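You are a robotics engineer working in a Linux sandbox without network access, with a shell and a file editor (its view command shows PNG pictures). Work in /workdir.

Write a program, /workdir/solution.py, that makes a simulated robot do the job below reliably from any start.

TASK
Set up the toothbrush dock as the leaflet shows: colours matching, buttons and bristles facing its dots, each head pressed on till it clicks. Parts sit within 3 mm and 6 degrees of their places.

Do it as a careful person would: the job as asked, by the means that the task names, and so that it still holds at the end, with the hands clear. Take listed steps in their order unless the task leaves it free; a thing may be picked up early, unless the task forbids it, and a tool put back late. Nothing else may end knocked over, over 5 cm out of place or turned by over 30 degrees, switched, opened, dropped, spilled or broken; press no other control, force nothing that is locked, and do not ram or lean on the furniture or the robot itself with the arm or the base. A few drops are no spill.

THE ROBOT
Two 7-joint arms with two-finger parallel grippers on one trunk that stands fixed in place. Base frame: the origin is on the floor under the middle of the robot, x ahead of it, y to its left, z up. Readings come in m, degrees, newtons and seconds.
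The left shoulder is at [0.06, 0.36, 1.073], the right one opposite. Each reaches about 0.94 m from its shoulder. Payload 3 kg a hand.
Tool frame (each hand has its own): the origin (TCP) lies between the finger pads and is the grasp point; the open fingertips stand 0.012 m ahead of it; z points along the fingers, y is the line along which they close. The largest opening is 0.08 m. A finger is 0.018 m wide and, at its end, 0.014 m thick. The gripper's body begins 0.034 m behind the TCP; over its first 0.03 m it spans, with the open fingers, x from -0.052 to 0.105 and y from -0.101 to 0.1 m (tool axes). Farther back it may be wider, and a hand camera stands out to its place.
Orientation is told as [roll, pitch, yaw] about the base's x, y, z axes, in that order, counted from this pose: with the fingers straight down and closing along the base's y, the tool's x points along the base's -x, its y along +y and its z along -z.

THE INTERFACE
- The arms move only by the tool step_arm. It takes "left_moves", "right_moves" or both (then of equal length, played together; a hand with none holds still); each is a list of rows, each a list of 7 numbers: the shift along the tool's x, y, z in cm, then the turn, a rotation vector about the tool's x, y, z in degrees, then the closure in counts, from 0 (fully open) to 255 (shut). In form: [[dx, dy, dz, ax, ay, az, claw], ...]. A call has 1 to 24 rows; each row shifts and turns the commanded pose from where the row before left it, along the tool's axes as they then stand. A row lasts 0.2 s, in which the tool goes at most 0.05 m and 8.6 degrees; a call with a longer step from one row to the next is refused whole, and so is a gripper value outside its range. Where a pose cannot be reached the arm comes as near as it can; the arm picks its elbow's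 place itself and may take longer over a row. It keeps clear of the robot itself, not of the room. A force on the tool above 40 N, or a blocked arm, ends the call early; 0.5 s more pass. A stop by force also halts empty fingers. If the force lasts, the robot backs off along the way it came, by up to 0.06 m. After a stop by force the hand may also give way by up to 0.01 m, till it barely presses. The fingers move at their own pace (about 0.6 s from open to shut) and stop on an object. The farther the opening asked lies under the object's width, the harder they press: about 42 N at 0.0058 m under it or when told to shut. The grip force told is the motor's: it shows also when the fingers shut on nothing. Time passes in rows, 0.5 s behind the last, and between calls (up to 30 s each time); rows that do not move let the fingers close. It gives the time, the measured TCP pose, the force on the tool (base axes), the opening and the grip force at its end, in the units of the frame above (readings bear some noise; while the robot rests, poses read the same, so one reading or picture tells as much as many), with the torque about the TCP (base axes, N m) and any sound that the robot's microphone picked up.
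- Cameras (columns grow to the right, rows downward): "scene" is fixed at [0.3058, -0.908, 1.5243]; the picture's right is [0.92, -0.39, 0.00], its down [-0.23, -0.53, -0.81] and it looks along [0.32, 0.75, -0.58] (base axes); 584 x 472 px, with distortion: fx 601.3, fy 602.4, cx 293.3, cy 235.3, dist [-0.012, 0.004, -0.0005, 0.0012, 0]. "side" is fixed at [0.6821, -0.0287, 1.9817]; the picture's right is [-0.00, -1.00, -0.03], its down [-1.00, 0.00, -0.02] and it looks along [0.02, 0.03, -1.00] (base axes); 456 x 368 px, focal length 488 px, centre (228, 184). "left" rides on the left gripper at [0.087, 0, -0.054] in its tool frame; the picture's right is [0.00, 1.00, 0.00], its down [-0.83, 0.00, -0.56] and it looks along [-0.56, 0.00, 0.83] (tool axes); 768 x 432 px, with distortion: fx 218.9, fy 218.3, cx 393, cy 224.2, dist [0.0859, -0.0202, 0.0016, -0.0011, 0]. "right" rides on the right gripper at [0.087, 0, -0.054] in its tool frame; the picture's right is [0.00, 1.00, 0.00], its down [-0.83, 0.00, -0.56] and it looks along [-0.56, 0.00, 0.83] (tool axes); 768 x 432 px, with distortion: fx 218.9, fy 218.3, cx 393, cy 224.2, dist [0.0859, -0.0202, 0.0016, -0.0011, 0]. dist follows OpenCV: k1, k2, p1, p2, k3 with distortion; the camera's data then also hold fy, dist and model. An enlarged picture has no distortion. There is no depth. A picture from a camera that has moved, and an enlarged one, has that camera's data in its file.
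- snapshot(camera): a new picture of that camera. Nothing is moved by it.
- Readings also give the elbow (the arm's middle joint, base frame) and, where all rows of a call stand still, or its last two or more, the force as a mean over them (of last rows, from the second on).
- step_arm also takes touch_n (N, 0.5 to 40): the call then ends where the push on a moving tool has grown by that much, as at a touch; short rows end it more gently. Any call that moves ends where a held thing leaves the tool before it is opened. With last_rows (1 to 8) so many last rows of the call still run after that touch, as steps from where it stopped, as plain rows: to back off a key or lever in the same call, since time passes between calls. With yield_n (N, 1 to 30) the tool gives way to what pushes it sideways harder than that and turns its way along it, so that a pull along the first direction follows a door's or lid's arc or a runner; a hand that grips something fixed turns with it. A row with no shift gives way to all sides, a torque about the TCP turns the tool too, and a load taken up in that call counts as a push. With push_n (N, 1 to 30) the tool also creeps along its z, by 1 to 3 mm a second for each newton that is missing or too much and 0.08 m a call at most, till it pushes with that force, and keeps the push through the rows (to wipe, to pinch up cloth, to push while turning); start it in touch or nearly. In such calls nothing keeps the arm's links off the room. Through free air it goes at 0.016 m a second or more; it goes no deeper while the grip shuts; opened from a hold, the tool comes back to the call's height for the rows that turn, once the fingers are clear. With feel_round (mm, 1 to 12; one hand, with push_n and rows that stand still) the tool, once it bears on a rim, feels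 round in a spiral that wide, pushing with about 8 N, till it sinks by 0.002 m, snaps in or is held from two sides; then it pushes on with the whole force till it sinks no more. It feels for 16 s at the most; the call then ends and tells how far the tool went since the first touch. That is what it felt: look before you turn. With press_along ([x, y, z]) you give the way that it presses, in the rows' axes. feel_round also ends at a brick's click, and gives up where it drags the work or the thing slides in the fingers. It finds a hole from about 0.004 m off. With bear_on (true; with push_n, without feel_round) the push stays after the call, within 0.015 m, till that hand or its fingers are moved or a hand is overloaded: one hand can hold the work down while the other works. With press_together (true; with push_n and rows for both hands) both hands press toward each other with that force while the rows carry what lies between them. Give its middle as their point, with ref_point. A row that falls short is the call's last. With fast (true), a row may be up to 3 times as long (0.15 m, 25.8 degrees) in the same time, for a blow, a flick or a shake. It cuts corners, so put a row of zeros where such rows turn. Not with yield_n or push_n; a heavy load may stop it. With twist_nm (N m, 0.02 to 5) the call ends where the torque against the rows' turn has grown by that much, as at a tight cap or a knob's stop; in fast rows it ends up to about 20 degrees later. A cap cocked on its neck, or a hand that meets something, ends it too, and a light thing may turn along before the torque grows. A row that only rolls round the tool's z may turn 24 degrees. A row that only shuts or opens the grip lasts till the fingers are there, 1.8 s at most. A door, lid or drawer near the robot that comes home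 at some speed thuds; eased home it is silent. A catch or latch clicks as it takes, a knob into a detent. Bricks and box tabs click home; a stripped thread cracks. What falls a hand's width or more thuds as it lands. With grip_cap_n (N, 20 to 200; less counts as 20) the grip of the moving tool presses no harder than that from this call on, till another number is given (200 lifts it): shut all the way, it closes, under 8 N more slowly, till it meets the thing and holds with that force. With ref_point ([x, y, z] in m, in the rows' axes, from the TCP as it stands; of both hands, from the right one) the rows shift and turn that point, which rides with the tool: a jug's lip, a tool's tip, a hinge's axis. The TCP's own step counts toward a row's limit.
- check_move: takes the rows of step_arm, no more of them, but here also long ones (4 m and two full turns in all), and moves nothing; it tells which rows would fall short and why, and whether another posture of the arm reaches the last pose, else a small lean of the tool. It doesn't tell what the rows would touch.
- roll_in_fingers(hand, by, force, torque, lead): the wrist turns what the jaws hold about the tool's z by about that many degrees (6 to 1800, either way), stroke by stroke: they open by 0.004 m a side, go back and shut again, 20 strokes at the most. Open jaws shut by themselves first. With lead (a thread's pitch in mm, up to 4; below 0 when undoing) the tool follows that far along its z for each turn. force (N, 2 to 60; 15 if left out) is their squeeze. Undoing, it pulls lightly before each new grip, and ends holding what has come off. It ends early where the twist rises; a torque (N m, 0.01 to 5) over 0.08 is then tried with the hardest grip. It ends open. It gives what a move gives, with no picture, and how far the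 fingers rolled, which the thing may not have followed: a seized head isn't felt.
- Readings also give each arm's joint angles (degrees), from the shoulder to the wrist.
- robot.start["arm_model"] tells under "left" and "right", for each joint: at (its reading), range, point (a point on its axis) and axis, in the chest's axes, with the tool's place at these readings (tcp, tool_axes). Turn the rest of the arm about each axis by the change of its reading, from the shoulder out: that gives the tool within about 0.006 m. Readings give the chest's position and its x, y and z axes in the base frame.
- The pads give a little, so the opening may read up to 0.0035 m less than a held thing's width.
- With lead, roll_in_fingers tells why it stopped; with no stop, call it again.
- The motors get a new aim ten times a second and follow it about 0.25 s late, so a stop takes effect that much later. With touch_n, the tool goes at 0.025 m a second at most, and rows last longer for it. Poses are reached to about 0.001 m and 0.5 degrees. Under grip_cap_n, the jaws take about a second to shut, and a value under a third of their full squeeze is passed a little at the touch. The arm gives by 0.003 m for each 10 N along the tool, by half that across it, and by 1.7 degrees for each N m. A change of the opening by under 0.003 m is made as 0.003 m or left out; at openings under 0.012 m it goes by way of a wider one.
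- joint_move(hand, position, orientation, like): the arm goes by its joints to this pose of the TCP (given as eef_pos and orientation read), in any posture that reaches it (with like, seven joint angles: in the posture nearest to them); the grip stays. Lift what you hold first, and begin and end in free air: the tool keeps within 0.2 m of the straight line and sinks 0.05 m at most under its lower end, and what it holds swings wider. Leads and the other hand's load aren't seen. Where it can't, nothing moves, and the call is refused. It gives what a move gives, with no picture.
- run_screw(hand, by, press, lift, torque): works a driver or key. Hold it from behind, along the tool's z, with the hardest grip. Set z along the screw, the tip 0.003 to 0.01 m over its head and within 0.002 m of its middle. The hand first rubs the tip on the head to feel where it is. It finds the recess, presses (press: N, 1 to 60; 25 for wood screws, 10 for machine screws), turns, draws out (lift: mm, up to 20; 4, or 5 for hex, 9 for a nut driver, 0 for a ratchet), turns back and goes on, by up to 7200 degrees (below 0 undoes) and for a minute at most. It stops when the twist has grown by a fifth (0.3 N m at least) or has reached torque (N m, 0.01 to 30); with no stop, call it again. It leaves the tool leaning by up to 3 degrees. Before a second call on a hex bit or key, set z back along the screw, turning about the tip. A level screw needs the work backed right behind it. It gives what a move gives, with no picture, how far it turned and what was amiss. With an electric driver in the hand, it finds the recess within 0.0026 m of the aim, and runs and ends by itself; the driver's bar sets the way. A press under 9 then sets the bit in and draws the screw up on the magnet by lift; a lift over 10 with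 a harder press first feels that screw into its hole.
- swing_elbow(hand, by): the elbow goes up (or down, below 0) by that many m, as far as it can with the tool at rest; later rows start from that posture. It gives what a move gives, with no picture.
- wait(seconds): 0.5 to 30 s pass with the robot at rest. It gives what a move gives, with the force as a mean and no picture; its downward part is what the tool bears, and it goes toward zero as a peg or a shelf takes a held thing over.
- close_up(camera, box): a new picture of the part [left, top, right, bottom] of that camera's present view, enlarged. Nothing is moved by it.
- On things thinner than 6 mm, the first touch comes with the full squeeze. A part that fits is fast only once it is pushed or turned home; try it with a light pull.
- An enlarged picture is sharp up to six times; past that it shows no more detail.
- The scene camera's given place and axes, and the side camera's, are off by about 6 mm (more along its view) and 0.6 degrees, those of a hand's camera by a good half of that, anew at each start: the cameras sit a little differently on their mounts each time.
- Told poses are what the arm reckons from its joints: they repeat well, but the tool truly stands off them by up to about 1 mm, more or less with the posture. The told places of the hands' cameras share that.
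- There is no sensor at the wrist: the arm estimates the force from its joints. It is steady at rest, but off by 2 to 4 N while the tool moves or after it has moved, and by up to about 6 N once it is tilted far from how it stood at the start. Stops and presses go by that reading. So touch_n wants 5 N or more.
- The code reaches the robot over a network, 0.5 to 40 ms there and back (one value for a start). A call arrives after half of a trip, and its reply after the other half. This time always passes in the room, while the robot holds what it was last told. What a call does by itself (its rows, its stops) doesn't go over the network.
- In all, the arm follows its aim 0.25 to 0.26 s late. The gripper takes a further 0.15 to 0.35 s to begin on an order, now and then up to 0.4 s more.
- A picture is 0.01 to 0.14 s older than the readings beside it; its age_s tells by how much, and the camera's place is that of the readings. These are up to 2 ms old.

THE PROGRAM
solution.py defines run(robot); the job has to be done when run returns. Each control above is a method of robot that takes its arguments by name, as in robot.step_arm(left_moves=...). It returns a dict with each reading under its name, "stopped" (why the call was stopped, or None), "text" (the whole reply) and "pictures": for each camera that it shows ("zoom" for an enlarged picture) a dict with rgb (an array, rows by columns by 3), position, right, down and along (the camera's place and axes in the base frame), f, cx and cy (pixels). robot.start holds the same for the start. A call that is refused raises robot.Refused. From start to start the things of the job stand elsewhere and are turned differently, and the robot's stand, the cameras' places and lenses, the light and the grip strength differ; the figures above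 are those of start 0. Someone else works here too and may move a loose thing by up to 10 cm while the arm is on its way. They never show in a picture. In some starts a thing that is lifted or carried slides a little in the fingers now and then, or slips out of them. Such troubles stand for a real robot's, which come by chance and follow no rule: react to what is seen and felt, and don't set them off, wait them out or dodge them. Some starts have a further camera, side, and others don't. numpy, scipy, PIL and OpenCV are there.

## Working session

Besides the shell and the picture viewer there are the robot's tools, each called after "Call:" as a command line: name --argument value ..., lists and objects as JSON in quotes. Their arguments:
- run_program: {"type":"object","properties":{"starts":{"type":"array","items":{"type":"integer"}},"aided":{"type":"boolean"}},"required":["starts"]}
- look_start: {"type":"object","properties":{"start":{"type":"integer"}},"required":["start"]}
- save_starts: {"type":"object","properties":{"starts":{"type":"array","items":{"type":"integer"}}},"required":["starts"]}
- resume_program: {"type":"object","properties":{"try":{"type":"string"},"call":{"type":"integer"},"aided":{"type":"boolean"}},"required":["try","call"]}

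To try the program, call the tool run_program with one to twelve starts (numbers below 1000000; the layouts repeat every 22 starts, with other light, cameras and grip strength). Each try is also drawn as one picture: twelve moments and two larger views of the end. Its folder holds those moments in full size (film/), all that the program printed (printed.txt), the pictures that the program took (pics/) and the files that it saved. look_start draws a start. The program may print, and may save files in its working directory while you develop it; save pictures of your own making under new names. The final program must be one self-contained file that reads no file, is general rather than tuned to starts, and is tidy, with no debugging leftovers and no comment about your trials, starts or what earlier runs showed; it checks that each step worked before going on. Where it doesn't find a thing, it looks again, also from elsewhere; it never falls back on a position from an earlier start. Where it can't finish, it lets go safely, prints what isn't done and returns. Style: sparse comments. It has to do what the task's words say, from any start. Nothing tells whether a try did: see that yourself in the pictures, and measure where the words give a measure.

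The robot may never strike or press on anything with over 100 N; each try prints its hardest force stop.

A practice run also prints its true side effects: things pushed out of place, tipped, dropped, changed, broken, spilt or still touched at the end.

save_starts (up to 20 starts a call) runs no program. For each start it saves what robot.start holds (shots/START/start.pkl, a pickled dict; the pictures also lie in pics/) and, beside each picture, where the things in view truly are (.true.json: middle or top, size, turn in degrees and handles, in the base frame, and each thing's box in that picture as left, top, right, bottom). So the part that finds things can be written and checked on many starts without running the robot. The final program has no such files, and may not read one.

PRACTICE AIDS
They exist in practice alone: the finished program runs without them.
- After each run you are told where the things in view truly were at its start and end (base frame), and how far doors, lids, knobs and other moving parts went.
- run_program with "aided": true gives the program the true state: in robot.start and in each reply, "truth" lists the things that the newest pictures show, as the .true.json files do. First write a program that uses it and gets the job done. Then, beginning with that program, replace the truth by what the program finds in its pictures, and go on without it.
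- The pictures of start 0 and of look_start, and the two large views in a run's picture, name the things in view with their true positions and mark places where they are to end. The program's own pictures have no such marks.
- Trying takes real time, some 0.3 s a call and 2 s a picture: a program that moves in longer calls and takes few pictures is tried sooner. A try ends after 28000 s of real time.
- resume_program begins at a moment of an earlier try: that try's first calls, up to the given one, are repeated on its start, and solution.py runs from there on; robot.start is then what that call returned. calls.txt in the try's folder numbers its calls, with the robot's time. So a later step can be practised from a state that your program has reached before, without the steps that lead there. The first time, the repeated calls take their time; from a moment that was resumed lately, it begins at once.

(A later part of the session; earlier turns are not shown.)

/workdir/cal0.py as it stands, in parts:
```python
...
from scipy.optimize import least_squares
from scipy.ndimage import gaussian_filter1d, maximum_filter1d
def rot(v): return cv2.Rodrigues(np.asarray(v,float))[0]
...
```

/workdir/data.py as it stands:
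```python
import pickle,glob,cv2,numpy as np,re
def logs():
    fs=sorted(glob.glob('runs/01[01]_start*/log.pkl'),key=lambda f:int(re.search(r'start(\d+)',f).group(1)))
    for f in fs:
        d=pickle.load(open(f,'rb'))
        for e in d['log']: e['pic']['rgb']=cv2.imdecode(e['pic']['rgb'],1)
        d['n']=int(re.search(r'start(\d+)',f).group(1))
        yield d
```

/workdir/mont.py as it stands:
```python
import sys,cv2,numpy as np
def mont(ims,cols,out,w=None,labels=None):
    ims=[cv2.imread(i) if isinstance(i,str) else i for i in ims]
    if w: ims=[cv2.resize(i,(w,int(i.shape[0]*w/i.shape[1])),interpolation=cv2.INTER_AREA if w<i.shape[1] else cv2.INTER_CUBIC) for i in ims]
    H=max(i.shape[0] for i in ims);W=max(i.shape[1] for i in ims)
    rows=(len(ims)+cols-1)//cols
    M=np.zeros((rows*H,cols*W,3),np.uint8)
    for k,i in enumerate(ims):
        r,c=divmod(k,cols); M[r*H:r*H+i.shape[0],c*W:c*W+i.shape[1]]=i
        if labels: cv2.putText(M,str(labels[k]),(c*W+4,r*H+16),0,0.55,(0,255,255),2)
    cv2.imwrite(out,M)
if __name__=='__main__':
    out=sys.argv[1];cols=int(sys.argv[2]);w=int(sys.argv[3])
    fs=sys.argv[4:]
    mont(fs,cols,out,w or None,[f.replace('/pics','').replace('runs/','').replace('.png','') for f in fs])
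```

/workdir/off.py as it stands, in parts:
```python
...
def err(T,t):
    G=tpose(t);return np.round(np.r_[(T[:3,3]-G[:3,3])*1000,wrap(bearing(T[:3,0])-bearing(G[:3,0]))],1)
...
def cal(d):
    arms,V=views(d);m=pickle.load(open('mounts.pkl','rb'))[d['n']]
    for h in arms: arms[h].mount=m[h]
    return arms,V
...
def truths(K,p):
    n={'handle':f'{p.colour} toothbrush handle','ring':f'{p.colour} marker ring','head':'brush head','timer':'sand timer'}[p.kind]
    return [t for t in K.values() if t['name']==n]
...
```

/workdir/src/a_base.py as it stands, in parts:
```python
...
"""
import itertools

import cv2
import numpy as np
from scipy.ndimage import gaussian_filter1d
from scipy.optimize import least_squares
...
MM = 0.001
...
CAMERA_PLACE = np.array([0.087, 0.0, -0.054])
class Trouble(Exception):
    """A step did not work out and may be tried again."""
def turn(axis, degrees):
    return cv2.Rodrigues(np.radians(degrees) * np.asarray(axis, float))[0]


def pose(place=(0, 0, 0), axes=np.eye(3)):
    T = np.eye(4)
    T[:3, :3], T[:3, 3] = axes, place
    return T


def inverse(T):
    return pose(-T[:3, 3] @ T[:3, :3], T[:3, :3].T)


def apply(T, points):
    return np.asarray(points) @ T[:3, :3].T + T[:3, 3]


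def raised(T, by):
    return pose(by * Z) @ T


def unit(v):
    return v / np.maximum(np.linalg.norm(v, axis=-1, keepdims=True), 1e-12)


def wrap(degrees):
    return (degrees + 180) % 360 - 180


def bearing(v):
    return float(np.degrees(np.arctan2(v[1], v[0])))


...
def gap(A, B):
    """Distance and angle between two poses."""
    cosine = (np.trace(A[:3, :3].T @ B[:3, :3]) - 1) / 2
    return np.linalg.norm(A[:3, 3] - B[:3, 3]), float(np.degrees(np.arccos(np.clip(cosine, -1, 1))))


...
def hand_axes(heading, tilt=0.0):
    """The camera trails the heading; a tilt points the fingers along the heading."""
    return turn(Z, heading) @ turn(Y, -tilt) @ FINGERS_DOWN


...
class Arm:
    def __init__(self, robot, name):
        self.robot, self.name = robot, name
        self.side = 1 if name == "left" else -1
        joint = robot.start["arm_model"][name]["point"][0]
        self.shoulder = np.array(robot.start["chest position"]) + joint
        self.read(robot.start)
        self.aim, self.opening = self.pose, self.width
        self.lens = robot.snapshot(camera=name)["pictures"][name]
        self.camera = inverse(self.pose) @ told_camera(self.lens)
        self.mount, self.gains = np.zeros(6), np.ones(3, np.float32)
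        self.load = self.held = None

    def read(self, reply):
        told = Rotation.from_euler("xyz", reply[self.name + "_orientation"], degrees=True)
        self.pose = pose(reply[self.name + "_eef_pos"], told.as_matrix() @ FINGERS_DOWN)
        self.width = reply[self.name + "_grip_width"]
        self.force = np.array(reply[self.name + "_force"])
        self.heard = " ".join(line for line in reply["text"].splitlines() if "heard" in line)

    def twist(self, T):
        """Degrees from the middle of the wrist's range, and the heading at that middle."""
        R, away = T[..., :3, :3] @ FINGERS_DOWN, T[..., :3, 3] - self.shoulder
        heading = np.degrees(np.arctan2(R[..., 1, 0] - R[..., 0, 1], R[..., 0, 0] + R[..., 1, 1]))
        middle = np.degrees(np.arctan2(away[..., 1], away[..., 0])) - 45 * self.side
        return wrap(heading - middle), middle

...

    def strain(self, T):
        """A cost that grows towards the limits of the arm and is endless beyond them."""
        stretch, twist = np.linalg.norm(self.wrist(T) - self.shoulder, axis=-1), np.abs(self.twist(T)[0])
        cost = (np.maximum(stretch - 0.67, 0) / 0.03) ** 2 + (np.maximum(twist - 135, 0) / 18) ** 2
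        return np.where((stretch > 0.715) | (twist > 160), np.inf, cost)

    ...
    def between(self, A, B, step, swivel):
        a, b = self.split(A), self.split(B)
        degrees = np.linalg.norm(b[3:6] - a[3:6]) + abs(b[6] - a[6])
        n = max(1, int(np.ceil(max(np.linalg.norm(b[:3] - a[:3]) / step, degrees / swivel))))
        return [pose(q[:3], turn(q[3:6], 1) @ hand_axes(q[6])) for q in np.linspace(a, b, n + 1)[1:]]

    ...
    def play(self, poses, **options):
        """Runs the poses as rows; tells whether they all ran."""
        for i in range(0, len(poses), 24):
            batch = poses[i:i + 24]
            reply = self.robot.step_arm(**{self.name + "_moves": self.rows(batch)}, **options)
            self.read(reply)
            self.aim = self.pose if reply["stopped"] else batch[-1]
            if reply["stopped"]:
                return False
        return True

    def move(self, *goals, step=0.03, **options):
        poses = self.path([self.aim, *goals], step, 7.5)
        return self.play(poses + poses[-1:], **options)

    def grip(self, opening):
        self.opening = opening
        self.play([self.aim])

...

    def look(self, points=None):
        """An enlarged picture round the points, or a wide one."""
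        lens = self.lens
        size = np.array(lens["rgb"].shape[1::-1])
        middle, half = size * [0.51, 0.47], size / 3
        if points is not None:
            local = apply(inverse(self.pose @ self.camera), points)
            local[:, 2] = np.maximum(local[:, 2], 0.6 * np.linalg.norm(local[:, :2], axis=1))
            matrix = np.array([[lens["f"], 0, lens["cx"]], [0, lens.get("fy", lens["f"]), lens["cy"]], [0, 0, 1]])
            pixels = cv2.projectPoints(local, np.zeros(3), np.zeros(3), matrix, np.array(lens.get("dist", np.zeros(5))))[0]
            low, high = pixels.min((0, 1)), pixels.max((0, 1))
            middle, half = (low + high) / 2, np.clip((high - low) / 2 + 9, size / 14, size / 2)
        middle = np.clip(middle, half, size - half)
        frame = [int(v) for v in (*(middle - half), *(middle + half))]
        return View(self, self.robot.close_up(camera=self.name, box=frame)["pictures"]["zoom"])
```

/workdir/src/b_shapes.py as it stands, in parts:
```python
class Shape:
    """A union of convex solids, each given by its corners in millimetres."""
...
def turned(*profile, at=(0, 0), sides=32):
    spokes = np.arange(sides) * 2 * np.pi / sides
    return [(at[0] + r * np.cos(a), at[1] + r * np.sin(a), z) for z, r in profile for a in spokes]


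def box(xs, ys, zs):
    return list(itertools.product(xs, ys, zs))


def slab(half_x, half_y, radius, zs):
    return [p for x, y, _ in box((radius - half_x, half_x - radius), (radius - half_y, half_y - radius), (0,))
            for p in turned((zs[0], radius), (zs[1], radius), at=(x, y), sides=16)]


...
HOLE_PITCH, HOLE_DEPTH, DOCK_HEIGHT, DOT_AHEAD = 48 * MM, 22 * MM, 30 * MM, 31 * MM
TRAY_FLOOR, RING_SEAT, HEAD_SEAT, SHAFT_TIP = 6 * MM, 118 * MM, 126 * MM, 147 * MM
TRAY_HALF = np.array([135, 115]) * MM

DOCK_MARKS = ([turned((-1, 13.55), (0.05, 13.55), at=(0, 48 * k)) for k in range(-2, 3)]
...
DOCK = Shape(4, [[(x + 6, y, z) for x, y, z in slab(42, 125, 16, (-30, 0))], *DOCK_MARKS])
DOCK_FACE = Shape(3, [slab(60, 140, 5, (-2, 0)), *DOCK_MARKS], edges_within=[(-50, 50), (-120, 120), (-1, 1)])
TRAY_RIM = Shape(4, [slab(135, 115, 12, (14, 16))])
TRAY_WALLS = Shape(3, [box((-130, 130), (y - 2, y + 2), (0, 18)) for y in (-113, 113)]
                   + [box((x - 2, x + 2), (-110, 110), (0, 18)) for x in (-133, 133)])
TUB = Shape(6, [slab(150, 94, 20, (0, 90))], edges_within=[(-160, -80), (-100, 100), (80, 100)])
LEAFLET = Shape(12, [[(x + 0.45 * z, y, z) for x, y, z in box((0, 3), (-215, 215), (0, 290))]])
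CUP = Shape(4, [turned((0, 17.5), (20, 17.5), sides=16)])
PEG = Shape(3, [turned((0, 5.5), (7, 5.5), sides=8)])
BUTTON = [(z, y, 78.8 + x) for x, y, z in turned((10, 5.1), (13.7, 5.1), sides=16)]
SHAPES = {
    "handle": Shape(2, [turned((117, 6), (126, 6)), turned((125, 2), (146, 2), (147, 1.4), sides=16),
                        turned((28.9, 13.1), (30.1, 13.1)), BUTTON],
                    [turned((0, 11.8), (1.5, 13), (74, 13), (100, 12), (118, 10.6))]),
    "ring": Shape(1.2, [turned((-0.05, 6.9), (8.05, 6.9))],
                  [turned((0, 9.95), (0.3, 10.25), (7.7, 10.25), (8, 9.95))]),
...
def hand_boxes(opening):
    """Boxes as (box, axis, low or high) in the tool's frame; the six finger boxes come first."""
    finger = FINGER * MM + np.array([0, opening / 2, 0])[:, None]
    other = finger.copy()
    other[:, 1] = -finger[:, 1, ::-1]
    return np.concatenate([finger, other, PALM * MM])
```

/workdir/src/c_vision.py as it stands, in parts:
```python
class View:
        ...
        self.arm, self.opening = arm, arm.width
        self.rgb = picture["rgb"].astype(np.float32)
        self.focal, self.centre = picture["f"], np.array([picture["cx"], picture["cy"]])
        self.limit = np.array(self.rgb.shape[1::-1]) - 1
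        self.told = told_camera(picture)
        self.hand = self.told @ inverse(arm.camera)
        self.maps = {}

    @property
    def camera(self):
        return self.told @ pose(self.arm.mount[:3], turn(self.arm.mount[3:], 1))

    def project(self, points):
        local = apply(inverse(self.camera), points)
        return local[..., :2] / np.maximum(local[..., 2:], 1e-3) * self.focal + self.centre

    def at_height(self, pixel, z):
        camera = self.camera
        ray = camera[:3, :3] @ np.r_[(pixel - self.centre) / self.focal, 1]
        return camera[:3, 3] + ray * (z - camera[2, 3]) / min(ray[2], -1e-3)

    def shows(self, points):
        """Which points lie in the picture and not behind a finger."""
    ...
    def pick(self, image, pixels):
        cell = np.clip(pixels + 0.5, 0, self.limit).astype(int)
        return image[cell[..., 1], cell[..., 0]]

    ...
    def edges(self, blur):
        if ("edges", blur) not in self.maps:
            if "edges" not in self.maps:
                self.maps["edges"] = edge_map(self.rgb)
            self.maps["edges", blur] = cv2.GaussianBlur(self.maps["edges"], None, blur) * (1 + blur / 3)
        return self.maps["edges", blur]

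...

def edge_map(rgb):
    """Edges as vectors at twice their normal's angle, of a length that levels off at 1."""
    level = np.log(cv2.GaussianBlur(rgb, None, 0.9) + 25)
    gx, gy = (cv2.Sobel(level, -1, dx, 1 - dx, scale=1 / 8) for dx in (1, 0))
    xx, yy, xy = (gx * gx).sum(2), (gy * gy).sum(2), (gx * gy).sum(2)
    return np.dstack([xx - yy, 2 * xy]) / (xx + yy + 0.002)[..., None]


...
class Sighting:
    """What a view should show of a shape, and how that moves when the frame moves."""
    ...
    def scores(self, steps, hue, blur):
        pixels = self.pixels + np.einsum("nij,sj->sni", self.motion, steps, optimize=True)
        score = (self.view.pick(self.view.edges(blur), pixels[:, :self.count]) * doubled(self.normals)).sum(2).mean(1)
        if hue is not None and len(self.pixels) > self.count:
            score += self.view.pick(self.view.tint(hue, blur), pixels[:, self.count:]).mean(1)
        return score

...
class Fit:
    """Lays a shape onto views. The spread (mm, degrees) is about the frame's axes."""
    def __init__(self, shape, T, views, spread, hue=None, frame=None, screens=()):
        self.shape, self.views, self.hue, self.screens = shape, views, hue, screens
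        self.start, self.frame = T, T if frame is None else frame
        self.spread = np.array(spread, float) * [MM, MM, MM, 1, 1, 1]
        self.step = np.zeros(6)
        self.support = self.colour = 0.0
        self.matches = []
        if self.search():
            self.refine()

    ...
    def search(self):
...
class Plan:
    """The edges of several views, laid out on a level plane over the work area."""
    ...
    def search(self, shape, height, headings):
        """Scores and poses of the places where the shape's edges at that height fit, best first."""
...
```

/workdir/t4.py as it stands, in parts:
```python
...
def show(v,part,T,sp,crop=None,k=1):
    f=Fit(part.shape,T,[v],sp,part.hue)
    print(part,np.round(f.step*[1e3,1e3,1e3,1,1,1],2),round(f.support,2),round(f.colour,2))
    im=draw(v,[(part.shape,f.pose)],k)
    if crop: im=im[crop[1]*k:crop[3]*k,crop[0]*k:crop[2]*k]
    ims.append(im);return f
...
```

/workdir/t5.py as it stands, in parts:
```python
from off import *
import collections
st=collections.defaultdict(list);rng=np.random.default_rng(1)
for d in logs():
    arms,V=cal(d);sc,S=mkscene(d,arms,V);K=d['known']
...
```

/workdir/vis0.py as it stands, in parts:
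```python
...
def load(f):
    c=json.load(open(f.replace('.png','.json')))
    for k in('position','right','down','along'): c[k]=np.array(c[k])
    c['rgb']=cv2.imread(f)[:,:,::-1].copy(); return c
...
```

View /workdir/pics/m.png

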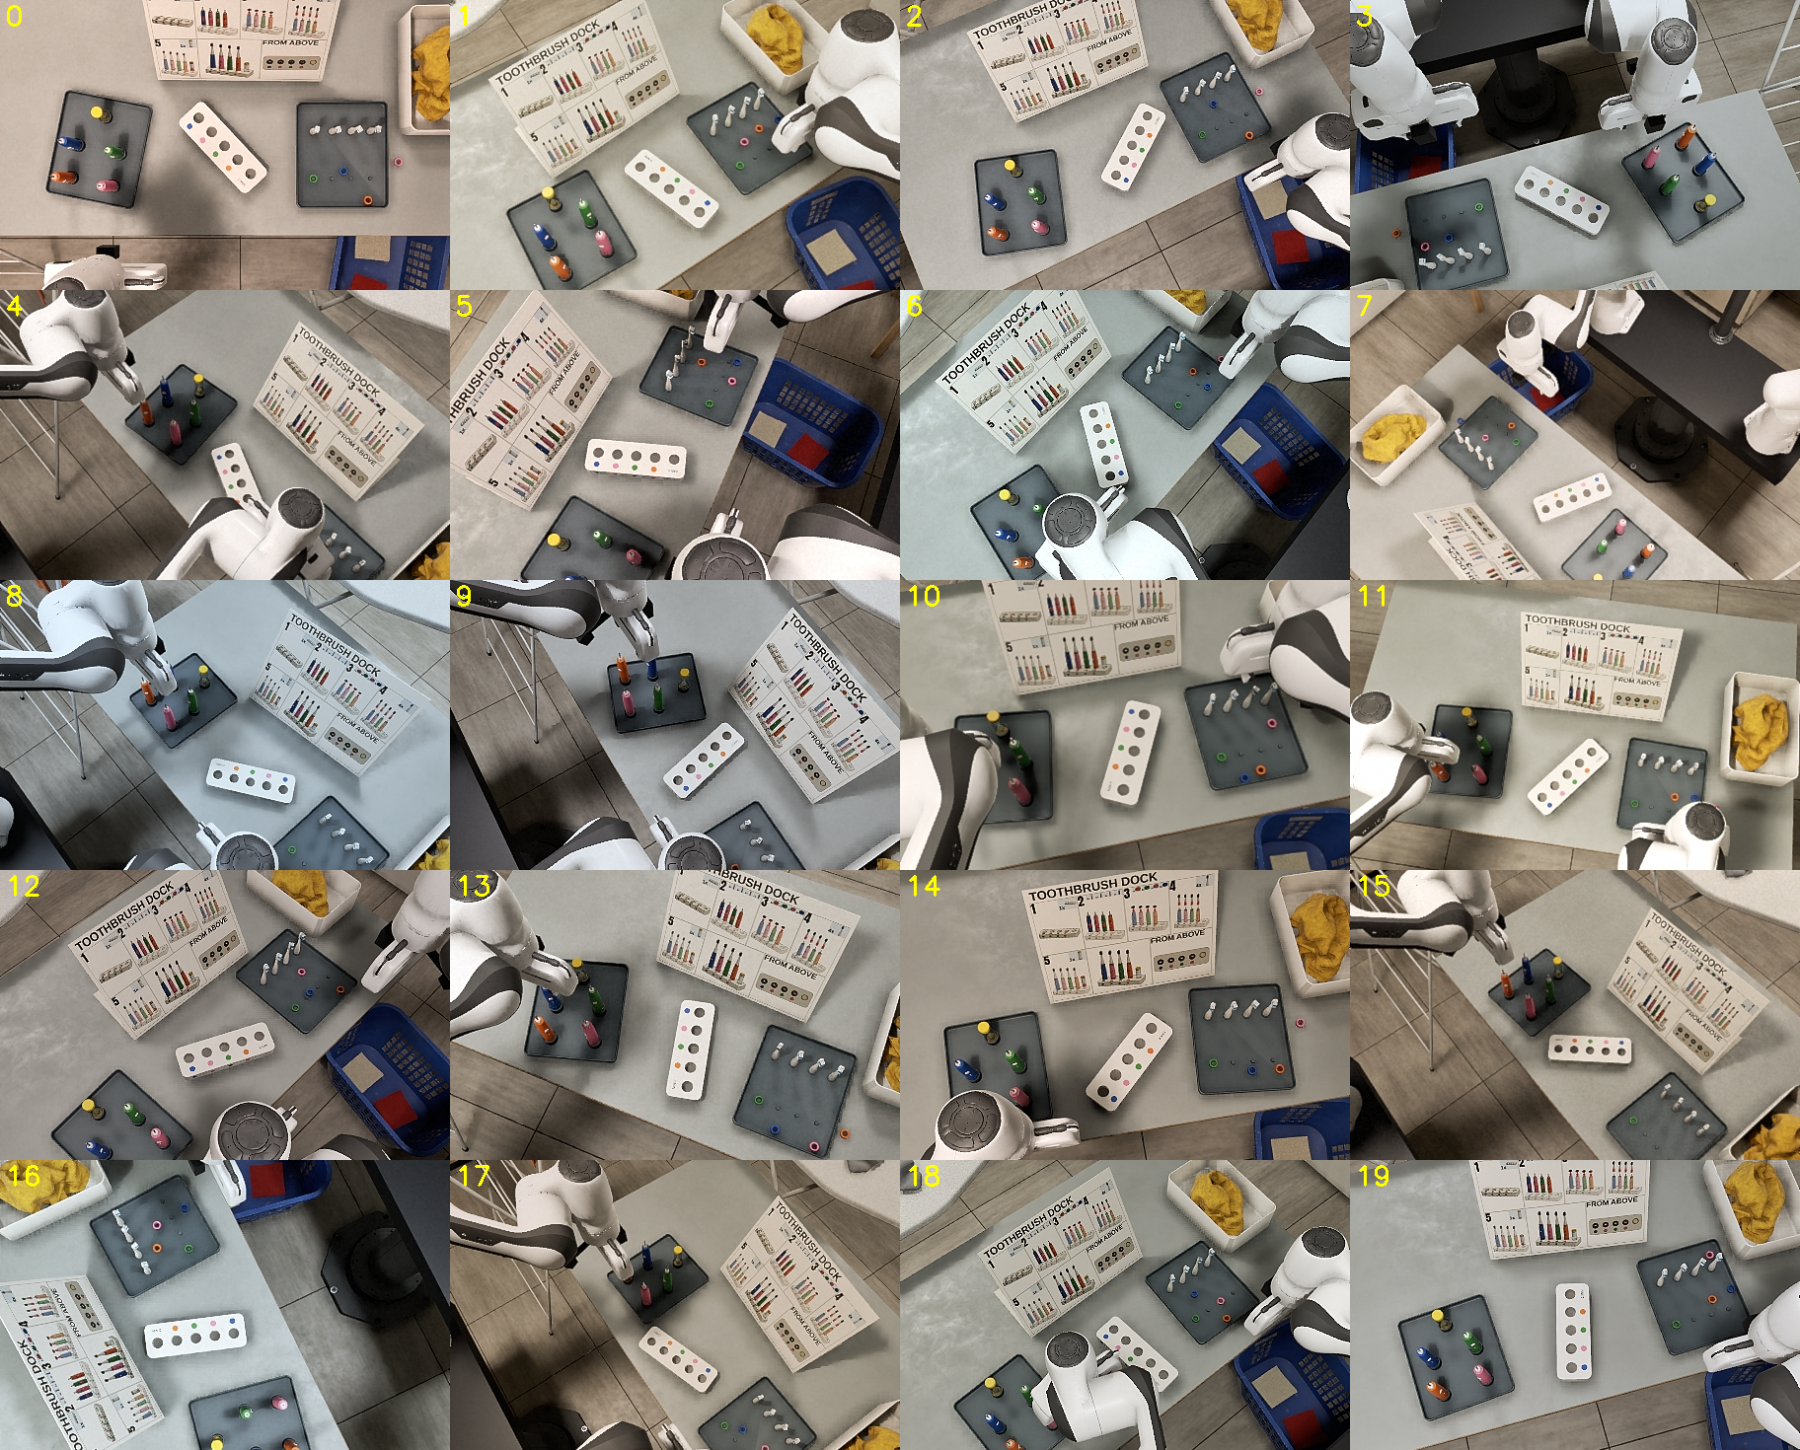

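```bash
cd /workdir; cp -r src src_old; python3 - <<'E'
import re
p='src/b_shapes.py';s=open(p).read()
s=s.replace('''TRAY_FLOOR, RING_SEAT, HEAD_SEAT, SHAFT_TIP = 6 * MM, 118 * MM, 126 * MM, 147 * MM
TRAY_HALF = np.array([135, 115]) * MM
''','''TRAY_FLOOR, TRAY_HALF = 6 * MM, np.array([135, 115]) * MM
''')
s=s.replace("for y in (-113, 113)]","for y in (-113, 113)]").replace("(-215, 215)","(-300, 300)")
s=s.replace('''SHAPES = {
''','''SHAPES = {
    "dock": DOCK,
''')
s=s.rstrip('\n')+'''


HAND = Shape(5, [box(*sides / MM) for sides in hand_boxes(0.038)])
'''
open(p,'w').write(s)
E
cat > src/d_scene.py <<'E'


HUES = {"blue": 221, "pink": 335, "green": 113, "orange": 22}
OWN_HUES = {"head": 194, "timer": 45}
BLOB_AREAS = {"handle": (500, 5000), "ring": (70, 700), "head": (15, 250), "timer": (250, 1200)}
STANDING = {"handle": (0.2, 0.2, 0.01), "ring": (0.3, 0.3, 0.01), "head": (0.6, 0.6, 12), "timer": (0.2, 0.2, 0.01)}
SEAT_HEIGHTS = {"ring": 118 * MM, "head": 126 * MM}


class Part:
    def __init__(self, kind, colour=None):
        self.kind, self.colour, self.shape = kind, colour, SHAPES[kind]
        self.hue = OWN_HUES.get(kind) or HUES.get(colour)
        self.pose = self.hole = None
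        self.front_known = kind != "handle"
        self.not_at, self.failed_grasps = [], []

    def __str__(self):
        return f"{self.colour} {self.kind}" if self.colour else self.kind

    @property
    def points(self):
        return apply(self.pose, self.shape.cloud)

    @property
    def middle(self):
        return apply(self.pose, self.shape.middle)

    @property
    def upright(self):
        return self.pose[2, 2] > 0.9

    def adopt(self, fit):
        self.pose, self.front_known = fit.pose, fit.front_known


def face_button(part, T, views):
    """The pose spun so that x points at the button, or None if no view shows it."""
    spins = np.radians(np.arange(0, 360, 2))
    spots = np.array([(0, 0), (3, 0), (-3, 0), (0, 3), (0, -3), (0, 9), (0, -9), (8.5, 3), (-8.5, 3)])
    around = spins[:, None] + spots[:, 0] / 13.4
    points = apply(T, np.dstack([13.4 * np.cos(around), 13.4 * np.sin(around), 78 + spots[:, 1] + 0 * around]) * MM)
    outward = unit(points[:, 0] - apply(T, 78 * MM * Z))
    total, count = np.zeros(len(spins)), np.full(len(spins), 0.05)
    for view in views:
        eye = view.camera[:3, 3]
        toward = unit(eye - points[:, 0] - np.outer((eye - points[:, 0]) @ T[:3, 2], T[:3, 2]))
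        weight = np.clip((toward * outward).sum(1) - 0.3, 0, 1) * view.shows(points[:, 0])
        tint = view.pick(view.tint(part.hue), view.project(points))
        total += weight * (np.sort(tint[:, 5:])[:, 1:].mean(1) - tint[:, :5].mean(1))
        count += weight
    contrast = gaussian_filter1d(total / count, 3, mode="wrap")
    return T @ pose(axes=turn(Z, 2 * contrast.argmax())) if contrast.max() > 0.4 else None


class Scene:
    """What is known of the table and of the things on it."""

    def __init__(self):
        self.table, self.front = 0.74, 0.0
        self.dock, self.colours = Part("dock"), []
        self.trays, self.fittings, self.fixtures = [], [], []
        self.parts = [Part(kind, colour) for kind in ("handle", "ring") for colour in HUES]
        self.parts += [Part("head") for _ in HUES] + [Part("timer")]

    def tray_at(self, place):
        return next((i for i, T in enumerate(self.trays) if (np.abs(apply(inverse(T), place)[:2]) < TRAY_HALF).all()), None)

    def floor(self, place):
        return self.table + TRAY_FLOOR * (self.tray_at(place) is not None)

    def rest_height(self, place):
        on_dock = (np.abs(apply(inverse(self.dock.pose), place) - DOCK.middle) < DOCK.high - DOCK.middle)[:2].all()
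        return self.dock.pose[2, 3] if on_dock else self.floor(place)

    def things(self, without=()):
        """Shapes and poses of all that may be in the way."""
        found = [(TRAY_WALLS, T) for T in self.trays] + self.fixtures
        found += [(shape, self.trays[i] @ local) for shape, i, local in self.fittings]
        return found + [(p.shape, p.pose) for p in [self.dock, *self.parts] if p.pose is not None and p not in without]

    def screens(self, part, T):
        return [(shape, S) for shape, S in self.things([part])
                if shape not in (TRAY_WALLS, PEG, LEAFLET) and gap(S, T)[0] < 0.3]

    def occupant(self, kind, hole):
        return next((p for p in self.parts if p.kind == kind and p.hole == hole), None)

    def hosts(self, T):
        """The handle, if any, on which a part with this pose sits."""
        return [p for p in self.parts if p.kind == "handle" and p.hole is not None
                and np.linalg.norm(p.pose[:2, 3] - T[:2, 3]) < 0.012]

    def seat(self, kind, hole):
        T = self.dock.pose @ pose((0, (hole - 2) * HOLE_PITCH, -HOLE_DEPTH))
        if kind in SEAT_HEIGHTS:
            T[:3, 3] = apply(self.occupant("handle", hole).pose, SEAT_HEIGHTS[kind] * Z)
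        return T

    def move_dock(self, T):
        for part in self.parts:
            if part.hole is not None:
                part.pose = T @ inverse(self.dock.pose) @ part.pose
        self.dock.pose = T

    def fit_dock(self, T, views, shift):
        screens = self.screens(self.dock, T) if self.dock.pose is not None and gap(T, self.dock.pose)[0] < 0.01 else ()
        return Fit(DOCK_FACE, T, views, (shift, shift, 0.5, 0.01, 0.01, shift / 2), screens=screens)

    def fit(self, part, T, views, shift=3.0, rise=1.0):
        """Fits a part that rests about there; a handle's button is sought all round."""
        if T[2, 2] > 0.9:
            frame, spread = T, (shift, shift, rise, *STANDING[part.kind])
        else:
            level = unit(np.cross(Z, T[:3, 2]))
            frame = pose(apply(T, part.shape.middle), np.c_[level, np.cross(T[:3, 2], level), T[:3, 2]])
            spread = (shift, 2, 1.5 * shift, 3, 1.5 * shift, 15 if part.kind == "head" else 0.01)
        screens = self.screens(part, T)
        fit = Fit(part.shape, T, views, spread, part.hue, frame, screens)
        fit.front_known = part.kind != "handle"
        if part.kind == "handle" and fit.quality > 0.3:
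            spun = face_button(part, fit.pose, views)
            if spun is not None:
                fit = Fit(part.shape, spun, views, (0.5, 0.5, 0.5, 0.2, 0.2, 3), part.hue, None, screens)
            fit.front_known = spun is not None
        return fit

    def guesses(self, part, view, lying):
        """Resting poses that would put the part's colour where the view has a blob of it."""
        shape, eye = part.shape, view.camera[:3, 3]
        mask = cv2.morphologyEx(np.uint8(view.tint(part.hue) > 0.5), cv2.MORPH_CLOSE, np.ones((3, 3)))
        _, _, stats, centres = cv2.connectedComponentsWithStats(mask)
        spins = range(0, 360, 30) if part.kind == "head" else [180]
        rests = [turn(Z, spin) for spin in spins]
        if lying:
            rests = [turn(Z, way) @ turn(Y, 90) @ turn(Z, spin) for way in range(0, 360, 15)
                     for spin in ((90, 180, 270) if part.kind == "head" else [0])]
        coloured = shape.tint[shape.tint[:, 2] > 0.07, :3] if part.kind == "timer" else shape.tint[:, :3]
        centre, (least, most) = coloured.mean(0), BLOB_AREAS[part.kind]
        for area, pixel in zip(stats[1:, 4], centres[1:]):
            group = []
            for R in rests if area > 8 else ():
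                above = R[2] @ centre - (shape.cloud @ R[2]).min()
                place = view.at_height(pixel, self.table + above)
                place = view.at_height(pixel, self.rest_height(place) + above)
                size = area * ((place - eye) @ view.camera[:3, 2] / view.focal / MM) ** 2
                if not (least < size < most and self.front < place[0] < 0.95 and abs(place[1]) < 0.75):
                    break
                group.append(pose(place - R @ centre, R))
            if group:
                yield group

    def promise(self, part, T, views):
        sightings = [Sighting(view, part.shape, T, T, ()) for view in views]
        return sum(s.scores(np.zeros((1, 6)), part.hue, 4 if s.scale > 2 else 2)[0] for s in sightings if s.count >= 12)

    def spot(self, part, views, lying):
        """Fits of the things like the part that the views show."""
        fits = []
        for view in views:
            for group in self.guesses(part, view, lying):
                middle = apply(group[0], part.shape.middle)
                if any(f.quality > 0.7 and np.linalg.norm(f.middle - middle) < 0.02 for f in fits):
                    continue
                showing = best_views(views, middle) or [view]
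                if len(group) > 1:
                    group = sorted(group, key=lambda T: -self.promise(part, T, showing))[:3]
                fits += [self.fit(part, T, showing, 2 + 40 * part.shape.size, 1.5) for T in group]
        return fits

    def find(self, wanted, views, least):
        """Gives each of these like parts its own place, or none."""
        part, others = wanted[0], [p for p in self.parts if p.kind == wanted[0].kind and p not in wanted]
        known = [p.pose for p in wanted if p.pose is not None]
        known += [self.seat(part.kind, hole) for hole in range(5) if part.kind in SEAT_HEIGHTS and self.occupant("handle", hole)
                  and not self.occupant(part.kind, hole) and part.colour in (None, self.colours[hole])]
        doubts = [place for p in wanted for place in p.not_at]
        for p in wanted:
            p.pose = None
        fits = [self.fit(part, T, best_views(views, apply(T, part.shape.middle)), 2) for T in known]
        for lying in (False, True):
            fits += self.spot(part, views, lying)
            worth = [f.quality - 0.2 * sum(np.linalg.norm(f.middle - place) < 0.01 for place in doubts) for f in fits]
            taken, chosen = [p.middle for p in others if p.pose is not None], []
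            for i in np.argsort(worth)[::-1]:
                if len(chosen) < len(wanted) and worth[i] > least and all(
                        np.linalg.norm(fits[i].middle - place) > 0.016 for place in taken):
                    taken.append(fits[i].middle)
                    chosen.append(i)
            if len(chosen) == len(wanted) and worth[chosen[-1]] > 0.6:
                break
        for p, i in zip(wanted, chosen):
            p.adopt(fits[i])

    def read_parts(self, views, least, skip=()):
        loose = [p for p in self.parts if p.hole is None and p not in skip]
        for _, group in itertools.groupby(loose, str):
            self.find(list(group), views, least)
        if not self.fittings:
            self.note_fittings()

    def note_fittings(self):
        """The trays have a cup or a stand under each upright part, and pegs in front of the heads."""
        standing = [(p, self.tray_at(p.middle)) for p in self.parts if p.pose is not None and p.kind != "ring" and p.upright]
        standing = [(p, i) for p, i in standing if i is not None]
        for p, i in standing:
            foot = pose([*p.pose[:2, 3], self.table + TRAY_FLOOR])
            self.fittings.append((PEG if p.kind == "head" else CUP, i, inverse(self.trays[i]) @ foot))
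        for i in {i for p, i in standing if p.kind == "head"}:
            self.fittings += [(PEG, i, pose((-0.06, y, TRAY_FLOOR))) for y in (-0.072, -0.024, 0.024, 0.072)]

    def read_dock(self, views):
        places = Plan(views, self.table + DOCK_HEIGHT).search(DOCK, 0, range(0, 360, 3))
        guesses = [T for _, T in itertools.islice(places, 4)] + ([] if self.dock.pose is None else [self.dock.pose])
        fits = [self.fit_dock(T, best_views(views, T[:3, 3]), 3) for T in guesses]
        dots = [self.read_dots(fit.pose, views) for fit in fits]
        best = int(np.argmax([fit.support + sureness for fit, (sureness, _) in zip(fits, dots)]))
        if dots[best][0] < 0.4:
            raise Trouble("the dock is not in sight")
        self.move_dock(fits[best].pose)
        self.colours = self.colours or dots[best][1]

    def read_dots(self, T, views):
        """How clearly the four dots show on a dock with this pose, and their colours."""
        seen = np.zeros((4, len(HUES)))
        for hole, view in itertools.product(range(4), views):
            points = apply(T, np.array(turned((0, 2.5), sides=8)) * MM + (DOT_AHEAD, (hole - 2) * HOLE_PITCH, 0))
            if view.shows(points).all():
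                seen[hole] = np.maximum(seen[hole], [view.pick(view.tint(h), view.project(points)).mean() for h in HUES.values()])
        order = max(itertools.permutations(range(4)), key=lambda order: seen[range(4), order].sum())
        return seen[range(4), order].mean(), [list(HUES)[i] for i in order]

    def read_table(self, views):
        trays = []
        for score, T in itertools.islice(Plan(views, self.table + 0.016).search(TRAY_RIM, 0.016, np.arange(-45, 45, 1.5)), 60):
            if len(trays) < 2 and score > 0.45 and all(gap(T, other)[0] > 0.2 for other in trays):
                trays.append(Fit(TRAY_RIM, T, views, (2, 2, 0.1, 0.01, 0.01, 1)).pose)
        if len(trays) < 2:
            raise Trouble("the trays are not in sight")
        self.trays = sorted(trays, key=lambda T: T[1, 3])
        if self.fixtures:
            return
        depths = np.concatenate([apply(T, TRAY_RIM.cloud)[:, 0] for T in trays] + [self.dock.points[:, 0]])
        self.fixtures = [(LEAFLET, pose((depths.max() + 0.005, np.mean([T[1, 3] for T in trays]), self.table)))]
        for score, T in itertools.islice(Plan(views, self.table + 0.09).search(TUB, 0.09, range(-20, 20, 2)), 60):
            if score > 0.6 and T[0, 3] > 0.8 and all(abs(T[1, 3] - tray[1, 3]) > 0.19 for tray in trays):
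                self.fixtures.append((TUB, T))
                break
        top = Plan(views, self.table)
        across = np.percentile(cv2.dilate(-top.edges[:, 200:650, 0], np.ones((5, 1))), 35, axis=1)
        xs = top.CORNER[0] + top.CELL * np.arange(len(across))
        edge = xs[(across > 0.4) & (xs < depths.min() + 0.01)]
        self.front = edge.max() - 2 * top.CELL if len(edge) else depths.min()

    def balance(self, arm, views):
        """Sets the camera's colour gains so that the table looks grey."""
        grid = np.array(box(np.arange(0.62, 0.85, 0.01), np.arange(-0.5, 0.5, 0.01), [self.table]))
        pixels = np.vstack([v.pick(v.rgb, v.project(grid[v.shows(grid)])) for v in views if v.arm is arm])
        low, high = np.percentile(pixels.sum(1), [50, 80])
        grey = pixels[(pixels.sum(1) >= low) & (pixels.sum(1) <= high)].mean(0)
        arm.gains = np.float32(grey.mean() / grey)
E
python3 - <<'E'
p='/workdir/src/c_vision.py';s=open(p).read()
s=s.replace('''    @property
    def quality(self):''','''    @property
    def middle(self):
        return apply(self.pose, self.shape.middle)

    @property
    def quality(self):''')
s=s.replace('''def edge_map(rgb):''','''def best_views(views, place):
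    showing = [view for view in views if view.shows(place[None])[0]]
    return sorted(showing, key=lambda view: np.linalg.norm(view.camera[:3, 3] - place) / view.focal)[:3]


def edge_map(rgb):''')
s=s.replace("        self.support = self.colour = 0.0\n","        self.support = self.colour = 0.0\n        self.front_known = False\n")
open(p,'w').write(s)
E
cat > src/e_plan.py <<'E'


# Height of the grip on the part's axis, width there, and opening for the approach, in millimetres.
GRIPS = {"dock": (-1, 27, 34), "handle": (116, 22, 34), "ring": (4, 20, 31), "head": (71, 11.5, 25), "timer": (80, 25.5, 38)}
LYING_GRIPS = {"handle": (98, 24, 38), "ring": (4, 20, 31), "head": (48, 7, 24), "timer": (60, 25, 38)}
TILTS = {"dock": (12,), "handle": (12, 25), "ring": (12, 24), "head": (12, 25), "timer": (15, 28, 40)}
Choice = collections.namedtuple("Choice", "cost arm start grasp goal")


def shortfall(value, wanted, scale):
    return (np.maximum(wanted - value, 0) / scale) ** 2


def spun(T, by=10):
    return [T @ pose(axes=turn(Z, spin)) for spin in range(0, 360, by)]


def grip_of(part):
    return np.array((GRIPS if part.upright else LYING_GRIPS)[part.kind]) * MM


class Space:
    """The room that the known things leave free."""
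    CELL, MARGIN = 4 * MM, 20 * MM

    def __init__(self, scene, without=()):
        self.scene = scene
        self.points = np.vstack([np.empty((0, 3))] + [apply(T, shape.cloud) for shape, T in scene.things(without)])
        self.tree = cKDTree(self.points)
        heights = np.full((250, 500), scene.table + TRAY_FLOOR)
        np.maximum.at(heights, self.cells(self.points), self.points[:, 2])
        self.heights = cv2.dilate(heights, cv2.getStructuringElement(cv2.MORPH_ELLIPSE, (9, 9)))

    def cells(self, points):
        return tuple(np.clip((points[:, :2] - (0.3, -1)) / self.CELL, 0, (249, 499)).astype(int).T)

    def safe_height(self, T, body):
        """The least height of a hand so placed at which the body's points clear all things."""
        points = apply(T, body)
        return T[2, 3] + (self.heights[self.cells(points)] - points[:, 2]).max() + self.MARGIN

    def above(self, T, body):
        return raised(T, max(self.safe_height(T, body) - T[2, 3], 0))

    def route(self, arm, goal):
        """Hand poses that rise, cross and sink, no higher than the things on the way ask for."""
        line, body = [arm.aim] + arm.between(arm.aim, goal, 0.025, 7), arm.body
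        needed = maximum_filter1d([self.safe_height(T, body) for T in line], 3)
        needed = np.maximum(needed, [T[2, 3] for T in line])
        if arm.load is None and np.linalg.norm(goal[:2, 3] - arm.aim[:2, 3]) > 0.04:
            needed = np.maximum(needed, self.scene.table + 0.19)
        heights = np.minimum(np.maximum.accumulate(needed), np.maximum.accumulate(needed[::-1])[::-1])
        crossing = [raised(T, z - T[2, 3]) for T, z in zip(line, heights)]
        return crossing[:1] + crossing + crossing[-1:] + [goal]

    def crowding(self, T, width, opening):
        """A cost for how near the hand comes to things while it opens or shuts here."""
        boxes = hand_boxes(opening)
        lowest = T[2, 3] + (boxes * T[2, :3, None]).min(2).sum(1) - self.scene.floor(T[:3, 3])
        if lowest[:6].min() < 0.3 * MM or lowest[6:].min() < 8 * MM:
            return np.inf
        boxes[:3, 1, 0], boxes[3:6, 1, 1] = width / 2, -width / 2
        local = apply(inverse(T), self.points[self.tree.query_ball_point(apply(T, -0.1 * Z), 0.2)])
        gaps = np.full(len(boxes), 0.02)
        for i, (low, high) in enumerate(boxes.transpose(0, 2, 1)):
            beyond = np.maximum(np.maximum(low - local, local - high), 0)
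            gaps[i] = np.sqrt(np.einsum("ni,ni->n", beyond, beyond).min(initial=1))
        least = min(gaps[:6].min(), gaps[6:].min() - 3 * MM)
        return shortfall(least, 10 * MM, 5 * MM) if least > MM else np.inf

    def blocks_view(self, T, place):
        eye = apply(T, CAMERA_PLACE)
        ray = place + np.outer(np.arange(0.012, np.linalg.norm(eye - place), 0.003), unit(eye - place))
        return self.tree.query(ray, distance_upper_bound=0.004)[0].min(initial=1) < 0.004

    def costs(self, arms, part, poses, grasp, loaded):
        """For each arm and each pose of the part, the cost of holding it there with this grasp."""
        _, width, opening = grip_of(part)
        hands = np.array(poses) @ grasp
        found = np.array([arm.strain(hands) for arm in arms])
        body = np.vstack([HAND.cloud, apply(inverse(grasp), part.shape.cloud)])
        for i in np.flatnonzero(np.isfinite(found).any(0)):
            found[:, i] += self.crowding(hands[i], width, opening)
            if np.isfinite(found[:, i]).any():
                over = self.above(hands[i], body)
                eye = hands[i] if loaded else raised(hands[i], 0.05)
                found[:, i] += 1.5 * self.blocks_view(eye, apply(poses[i], part.shape.middle * [1, 1, not loaded]))
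                for k, arm in enumerate(arms):
                    room = self.tree.query(arm.forearm(hands[i]), distance_upper_bound=0.1)[0].min()
                    found[k, i] += arm.strain(over) + (shortfall(room, 0.09, 0.02) if room > 0.068 else np.inf)
        return found


def grasps(part):
    """Costs and hand poses in the part's frame, cheapest first."""
    height = grip_of(part)[0]
    tilts = [0] + [sign * tilt for tilt in TILTS[part.kind] for sign in (1, -1)]
    places, headings = [height * Z], range(0, 360, 10) if part.kind == "handle" else [180]
    if part.kind in ("head", "dock"):
        headings = [0, 180]
    if part.kind == "dock":
        places = [(0, side * HOLE_PITCH / 2, height) for side in (1, -1)]
    ways = list(itertools.product(headings, tilts))
    if not part.upright:
        down = bearing(-part.pose[2, :3])
        ways = [(down + flip, sign * tilt) for flip, sign in ((0, 1), (180, -1)) for tilt in (45, 60, 75, 90)]
    bottom, found = part.points[:, 2].min(), []
    for place, (heading, tilt), aside in itertools.product(places, ways, (0, 4, -4) if part.kind == "ring" else (0,)):
        hand = part.pose @ pose(place, hand_axes(heading, tilt)) @ pose(aside * MM * X)
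        lift = max(bottom + 1.5 * MM - apply(hand, np.array([(9, 0, 12), (-9, 0, 12)]) * MM)[:, 2].min(), 0)
        cost = 0.15 * abs(aside) + 100 * lift
        if part.upright:
            cost += (tilt / (13 if part.kind in ("ring", "dock") else 22)) ** 2
        if part.kind in ("handle", "head"):
            cost += min(shortfall(-abs(wrap(heading - 180)), -35, 22), 2.5 if part.kind == "handle" else 1)
        found.append((cost, inverse(part.pose) @ raised(hand, lift)))
    return sorted(found, key=lambda entry: entry[0])


def choose(scene, arms, part, goals, without=()):
    """The best arm, grasp and goal for taking the part to one of the goals, or None."""
    starts = spun(part.pose) if part.kind in ("ring", "timer") and part.upright else [part.pose]
    here, there = (Space(scene, [part, *without, *scene.hosts(T)]) for T in (part.pose, goals[0]))
    best = Choice(np.inf, None, None, None, None)
    for cost, grasp in grasps(part):
        if cost >= best.cost:
            break
        taking = here.costs(arms, part, starts, grasp, False)
        if taking.min() + cost >= best.cost:
            continue
        putting = there.costs(arms, part, goals, grasp, True)
        takes, puts = np.array(starts) @ grasp, np.array(goals) @ grasp
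        taking += [3 * sum(np.all(np.array(gap(T, bad)) < (0.008, 25)) for bad in part.failed_grasps) for T in takes]
        for arm, take, put in zip(arms, taking, putting):
            twists = arm.twist(takes)[0]
            detour = np.abs(twists - arm.twist(arm.aim)[0]) / 300 + np.linalg.norm(part.middle - arm.aim[:3, 3])
            total = cost + (take + detour)[:, None] + put + np.abs(twists[:, None] - arm.twist(puts)[0]) / 500
            i, k = np.unravel_index(total.argmin(), total.shape)
            if total[i, k] < best.cost:
                best = Choice(total[i, k], arm, starts[i], grasp, goals[k])
    return best if best.arm else None


def free_places(scene, arms, part):
    """Upright poses for the part at roomy spots of the table or the trays."""
    right, left = (T[1, 3] for T in scene.trays)
    spots = np.array(box(np.arange(scene.front + 0.05, 0.84, 0.015), np.arange(right - 0.12, left + 0.12, 0.015), [scene.table + 0.1]))
    others = np.vstack([p.points for p in [scene.dock, *scene.parts] if p.pose is not None and p is not part])
    room = cKDTree(Space(scene, [part]).points[:, :2]).query(spots[:, :2])[0]
    cost = np.where(room > 0.022, shortfall(room, 0.04, 0.012), np.inf) + shortfall(spots[:, 0], scene.front + 0.09, 0.03)
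    cost += shortfall(cKDTree(others[:, :2]).query(spots[:, :2])[0], 0.12, 0.035)
    cost += 3 * np.linalg.norm(spots - part.middle, axis=1)
    for arm in arms:
        cost += np.minimum(arm.strain(np.array([pose(spot, hand_axes(-45 * arm.side)) for spot in spots])), 2)
    found = []
    for _ in range(6):
        spot = spots[cost.argmin()]
        if np.isfinite(cost.min()):
            found += spun(pose([*spot[:2], scene.floor(spot)]), 20)
        cost[np.linalg.norm(spots - spot, axis=1) < 0.06] = np.inf
    return found


def dock_places(scene, arms):
    """Poses, best first, in which the dock stands free with its holes in easy reach of both arms."""
    z, reach = scene.dock.pose[2, 3], pose((0, 0, 0.19), hand_axes(180))
    poses = np.array([pose((x, y, z), turn(Z, heading)) for x in np.arange(scene.front + 0.06, 0.76, 0.01)
                      for y in np.arange(-0.2, 0.2, 0.01) for heading in range(-45, 46, 15)])
    cost = sum(np.minimum(arm.strain(poses @ pose((0, y * HOLE_PITCH, 0)) @ reach), 6) for arm in arms for y in (-2, 1))
    outline = np.array(slab(42, 125, 16, (0, 0)))[::4] * MM + 6 * MM * X
    outline = np.vstack([outline, np.array(box((-36, 48), range(-100, 101, 20), [0])) * MM])
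    points = (outline @ poses[:, :3, :3].transpose(0, 2, 1) + poses[:, None, :3, 3])[..., :2]
    room = cKDTree(Space(scene, [scene.dock]).points[:, :2]).query(points, distance_upper_bound=0.06)[0].min(1)
    inside = points[..., 0].min(1) - scene.front
    cost += shortfall(room, 0.04, 0.02) + shortfall(inside, 0.07, 0.035) + np.abs(poses[:, 1, 0]) / 2
    usable = (room > 0.011) & (inside > 0.015)
    return [poses[i] for i in np.argsort(cost) if usable[i] and scene.tray_at(poses[i, :3, 3]) is None][:20]
E
python3 - <<'E'
p='/workdir/src/a_base.py';s=open(p).read()
s=s.replace("import itertools\n","import collections\nimport itertools\n").replace("import gaussian_filter1d","import gaussian_filter1d, maximum_filter1d")
s=s.replace('''        self.load = self.held = None
''','''        self.rest = pose((0.48, 0.4 * self.side, 1.08), hand_axes(0))
        self.calibrated = False

    @property
    def body(self):
        """Points of the hand and of what it holds, in the tool's frame."""
        return HAND.cloud if self.load is None else np.vstack([HAND.cloud, apply(self.held, self.load.shape.cloud)])
''')
s=s.replace('''        self.read(robot.start)
''','''        self.load = self.held = None
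        self.read(robot.start)
''')
s=s.replace('''if "heard" in line)
''','''if "heard" in line)
        if self.load:
            self.load.pose = self.pose @ self.held
''')
s=s.replace('''    def strain(self, T):''','''    def forearm(self, T):
        wrist = self.wrist(T)
        return wrist + np.outer([0, 0.05, 0.1, 0.15, 0.2], unit(self.shoulder + 0.1 * Z - wrist))

    def strain(self, T):''')
s=s.replace('''            if reply["stopped"]:
                return False
''','''            if self.load and self.width < 2.5 * MM:
                lost, self.load = self.load, None
                raise Trouble(f"the {lost} slipped out")
            if reply["stopped"]:
                return False
''')
a=s.index("    def grip(self");b=s.index("    def look(self")
s=s[:a]+'''    def reach(self, T, **options):
        """A short move that makes up for the offset between aim and pose."""
        return self.move(T @ inverse(self.pose) @ self.aim, **options)

    def lower(self, T, touch=7):
        """Goes down to the pose or to a touch, and gives the height that is left."""
        for _ in range(4):
            before = self.pose[2, 3]
            if self.reach(T, step=0.006, touch_n=touch) or before - self.pose[2, 3] < 1.5 * MM:
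                break
        return self.pose[2, 3] - T[2, 3]

    def grip(self, opening):
        self.opening = opening
        self.play([self.aim])

'''+s[b:]
open(p,'w').write(s)
E
cat > t6.py <<'E'
from off import *
for d in logs():
    if sys.argv[1:] and str(d['n']) not in sys.argv[1:]: continue
    arms,V=cal(d);S=[v for v in V if v.tag=='survey'];t=time.time();K=d['known']
    sc=Scene()
    for a in arms.values(): sc.balance(a,S)
    sc.read_dock(S);sc.read_table(S);t1=time.time()-t;sc.read_parts(S,0.45)
    o=f"{d['n']} dock {err(sc.dock.pose,K['toothbrush dock'])} {sc.colours} front {sc.front:.3f} wall {sc.fixtures[0][1][0,3]:.3f} fix {len(sc.fixtures)} fit {len(sc.fittings)} t {t1:.1f} {time.time()-t:.1f} "
    for p in sc.parts:
        if p.pose is None: o+=f" MISSING {p}";continue
        e=min((err(p.pose,k) for k in truths(K,p)),key=lambda e:np.abs(e[:3]).max())
        if np.abs(e[:3]).max()>2.5 or (p.kind in('handle','head') and abs(e[3])>15) or not p.front_known: o+=f" {p} {e} {p.front_known}"
    print(o,flush=True)
E
python3 t6.py
```

```text
0 dock [-0.   1.  -0.3 -0.2] ['blue', 'pink', 'green', 'orange'] front 0.564 wall 0.938 fix 2 fit 12 t 6.0 25.9  head [ 1.372e+02 -7.960e+01 -1.000e-01  9.500e+01] True head [-0.2  1.  -0.9 21.7] True
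1 dock [0.7 0.4 0.1 0.4] ['blue', 'pink', 'green', 'orange'] front 0.514 wall 0.880 fix 2 fit 13 t 6.1 28.6 
2 dock [-0.2 -0.3 -0.5 -0.2] ['blue', 'pink', 'green', 'orange'] front 0.564 wall 0.921 fix 2 fit 13 t 6.1 14.6  head [-0.8 -0.4 -1.6 17.8] True
3 dock [-0.2 -1.1  0.2  0.1] ['blue', 'pink', 'green', 'orange'] front 0.514 wall 0.879 fix 2 fit 13 t 5.9 31.4 
4 dock [ 1.  -0.5 -0.2  0.1] ['blue', 'pink', 'green', 'orange'] front 0.564 wall 0.919 fix 2 fit 13 t 5.7 17.3 
5 dock [-0.7  0.5 -0.3  0.2] ['blue', 'pink', 'green', 'orange'] front 0.564 wall 0.916 fix 2 fit 12 t 5.7 29.3  MISSING head
8 dock [ 0.2  0.4 -0.3 -0.2] ['blue', 'pink', 'green', 'orange'] front 0.514 wall 0.867 fix 2 fit 11 t 5.8 45.9  orange ring [ 3.   0.1 -0.7 41. ] True head [122.9 -77.1   1.2 102.1] True head [ 2.9  1.1 -2.2  8.7] True head [ 3.1  0.8 -2.7  1.7] True MISSING head
9 dock [-0.8  0.3 -0.4 -0.3] ['blue', 'pink', 'green', 'orange'] front 0.514 wall 0.897 fix 2 fit 13 t 5.7 22.9 
13 dock [-1.4  1.3 -0.2 -0.5] ['blue', 'pink', 'green', 'orange'] front 0.564 wall 0.918 fix 1 fit 10 t 5.9 29.1  orange ring [-2.6  3.7  0.2 68. ] True head [-2.4  0.8 -2.7 29.3] True MISSING head MISSING head MISSING timer
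15 dock [-0.1  0.3 -0.5  0. ] ['blue', 'pink', 'green', 'orange'] front 0.564 wall 0.909 fix 2 fit 13 t 5.8 13.0  head [-0.1 -1.  -0.8 15.4] True
17 dock [ 0.4 -0.2 -0.4  0.2] ['blue', 'pink', 'green', 'orange'] front 0.564 wall 0.934 fix 1 fit 5 t 5.9 25.3  MISSING head MISSING head MISSING head MISSING head
19 dock [-0.8 -0.8 -0.7 -0.1] ['blue', 'pink', 'green', 'orange'] front 0.562 wall 0.906 fix 2 fit 12 t 5.9 25.0  pink ring [-2.8 -0.7  0.9 68. ] True head [133.2 -76.5   1.5  97.7] True
```

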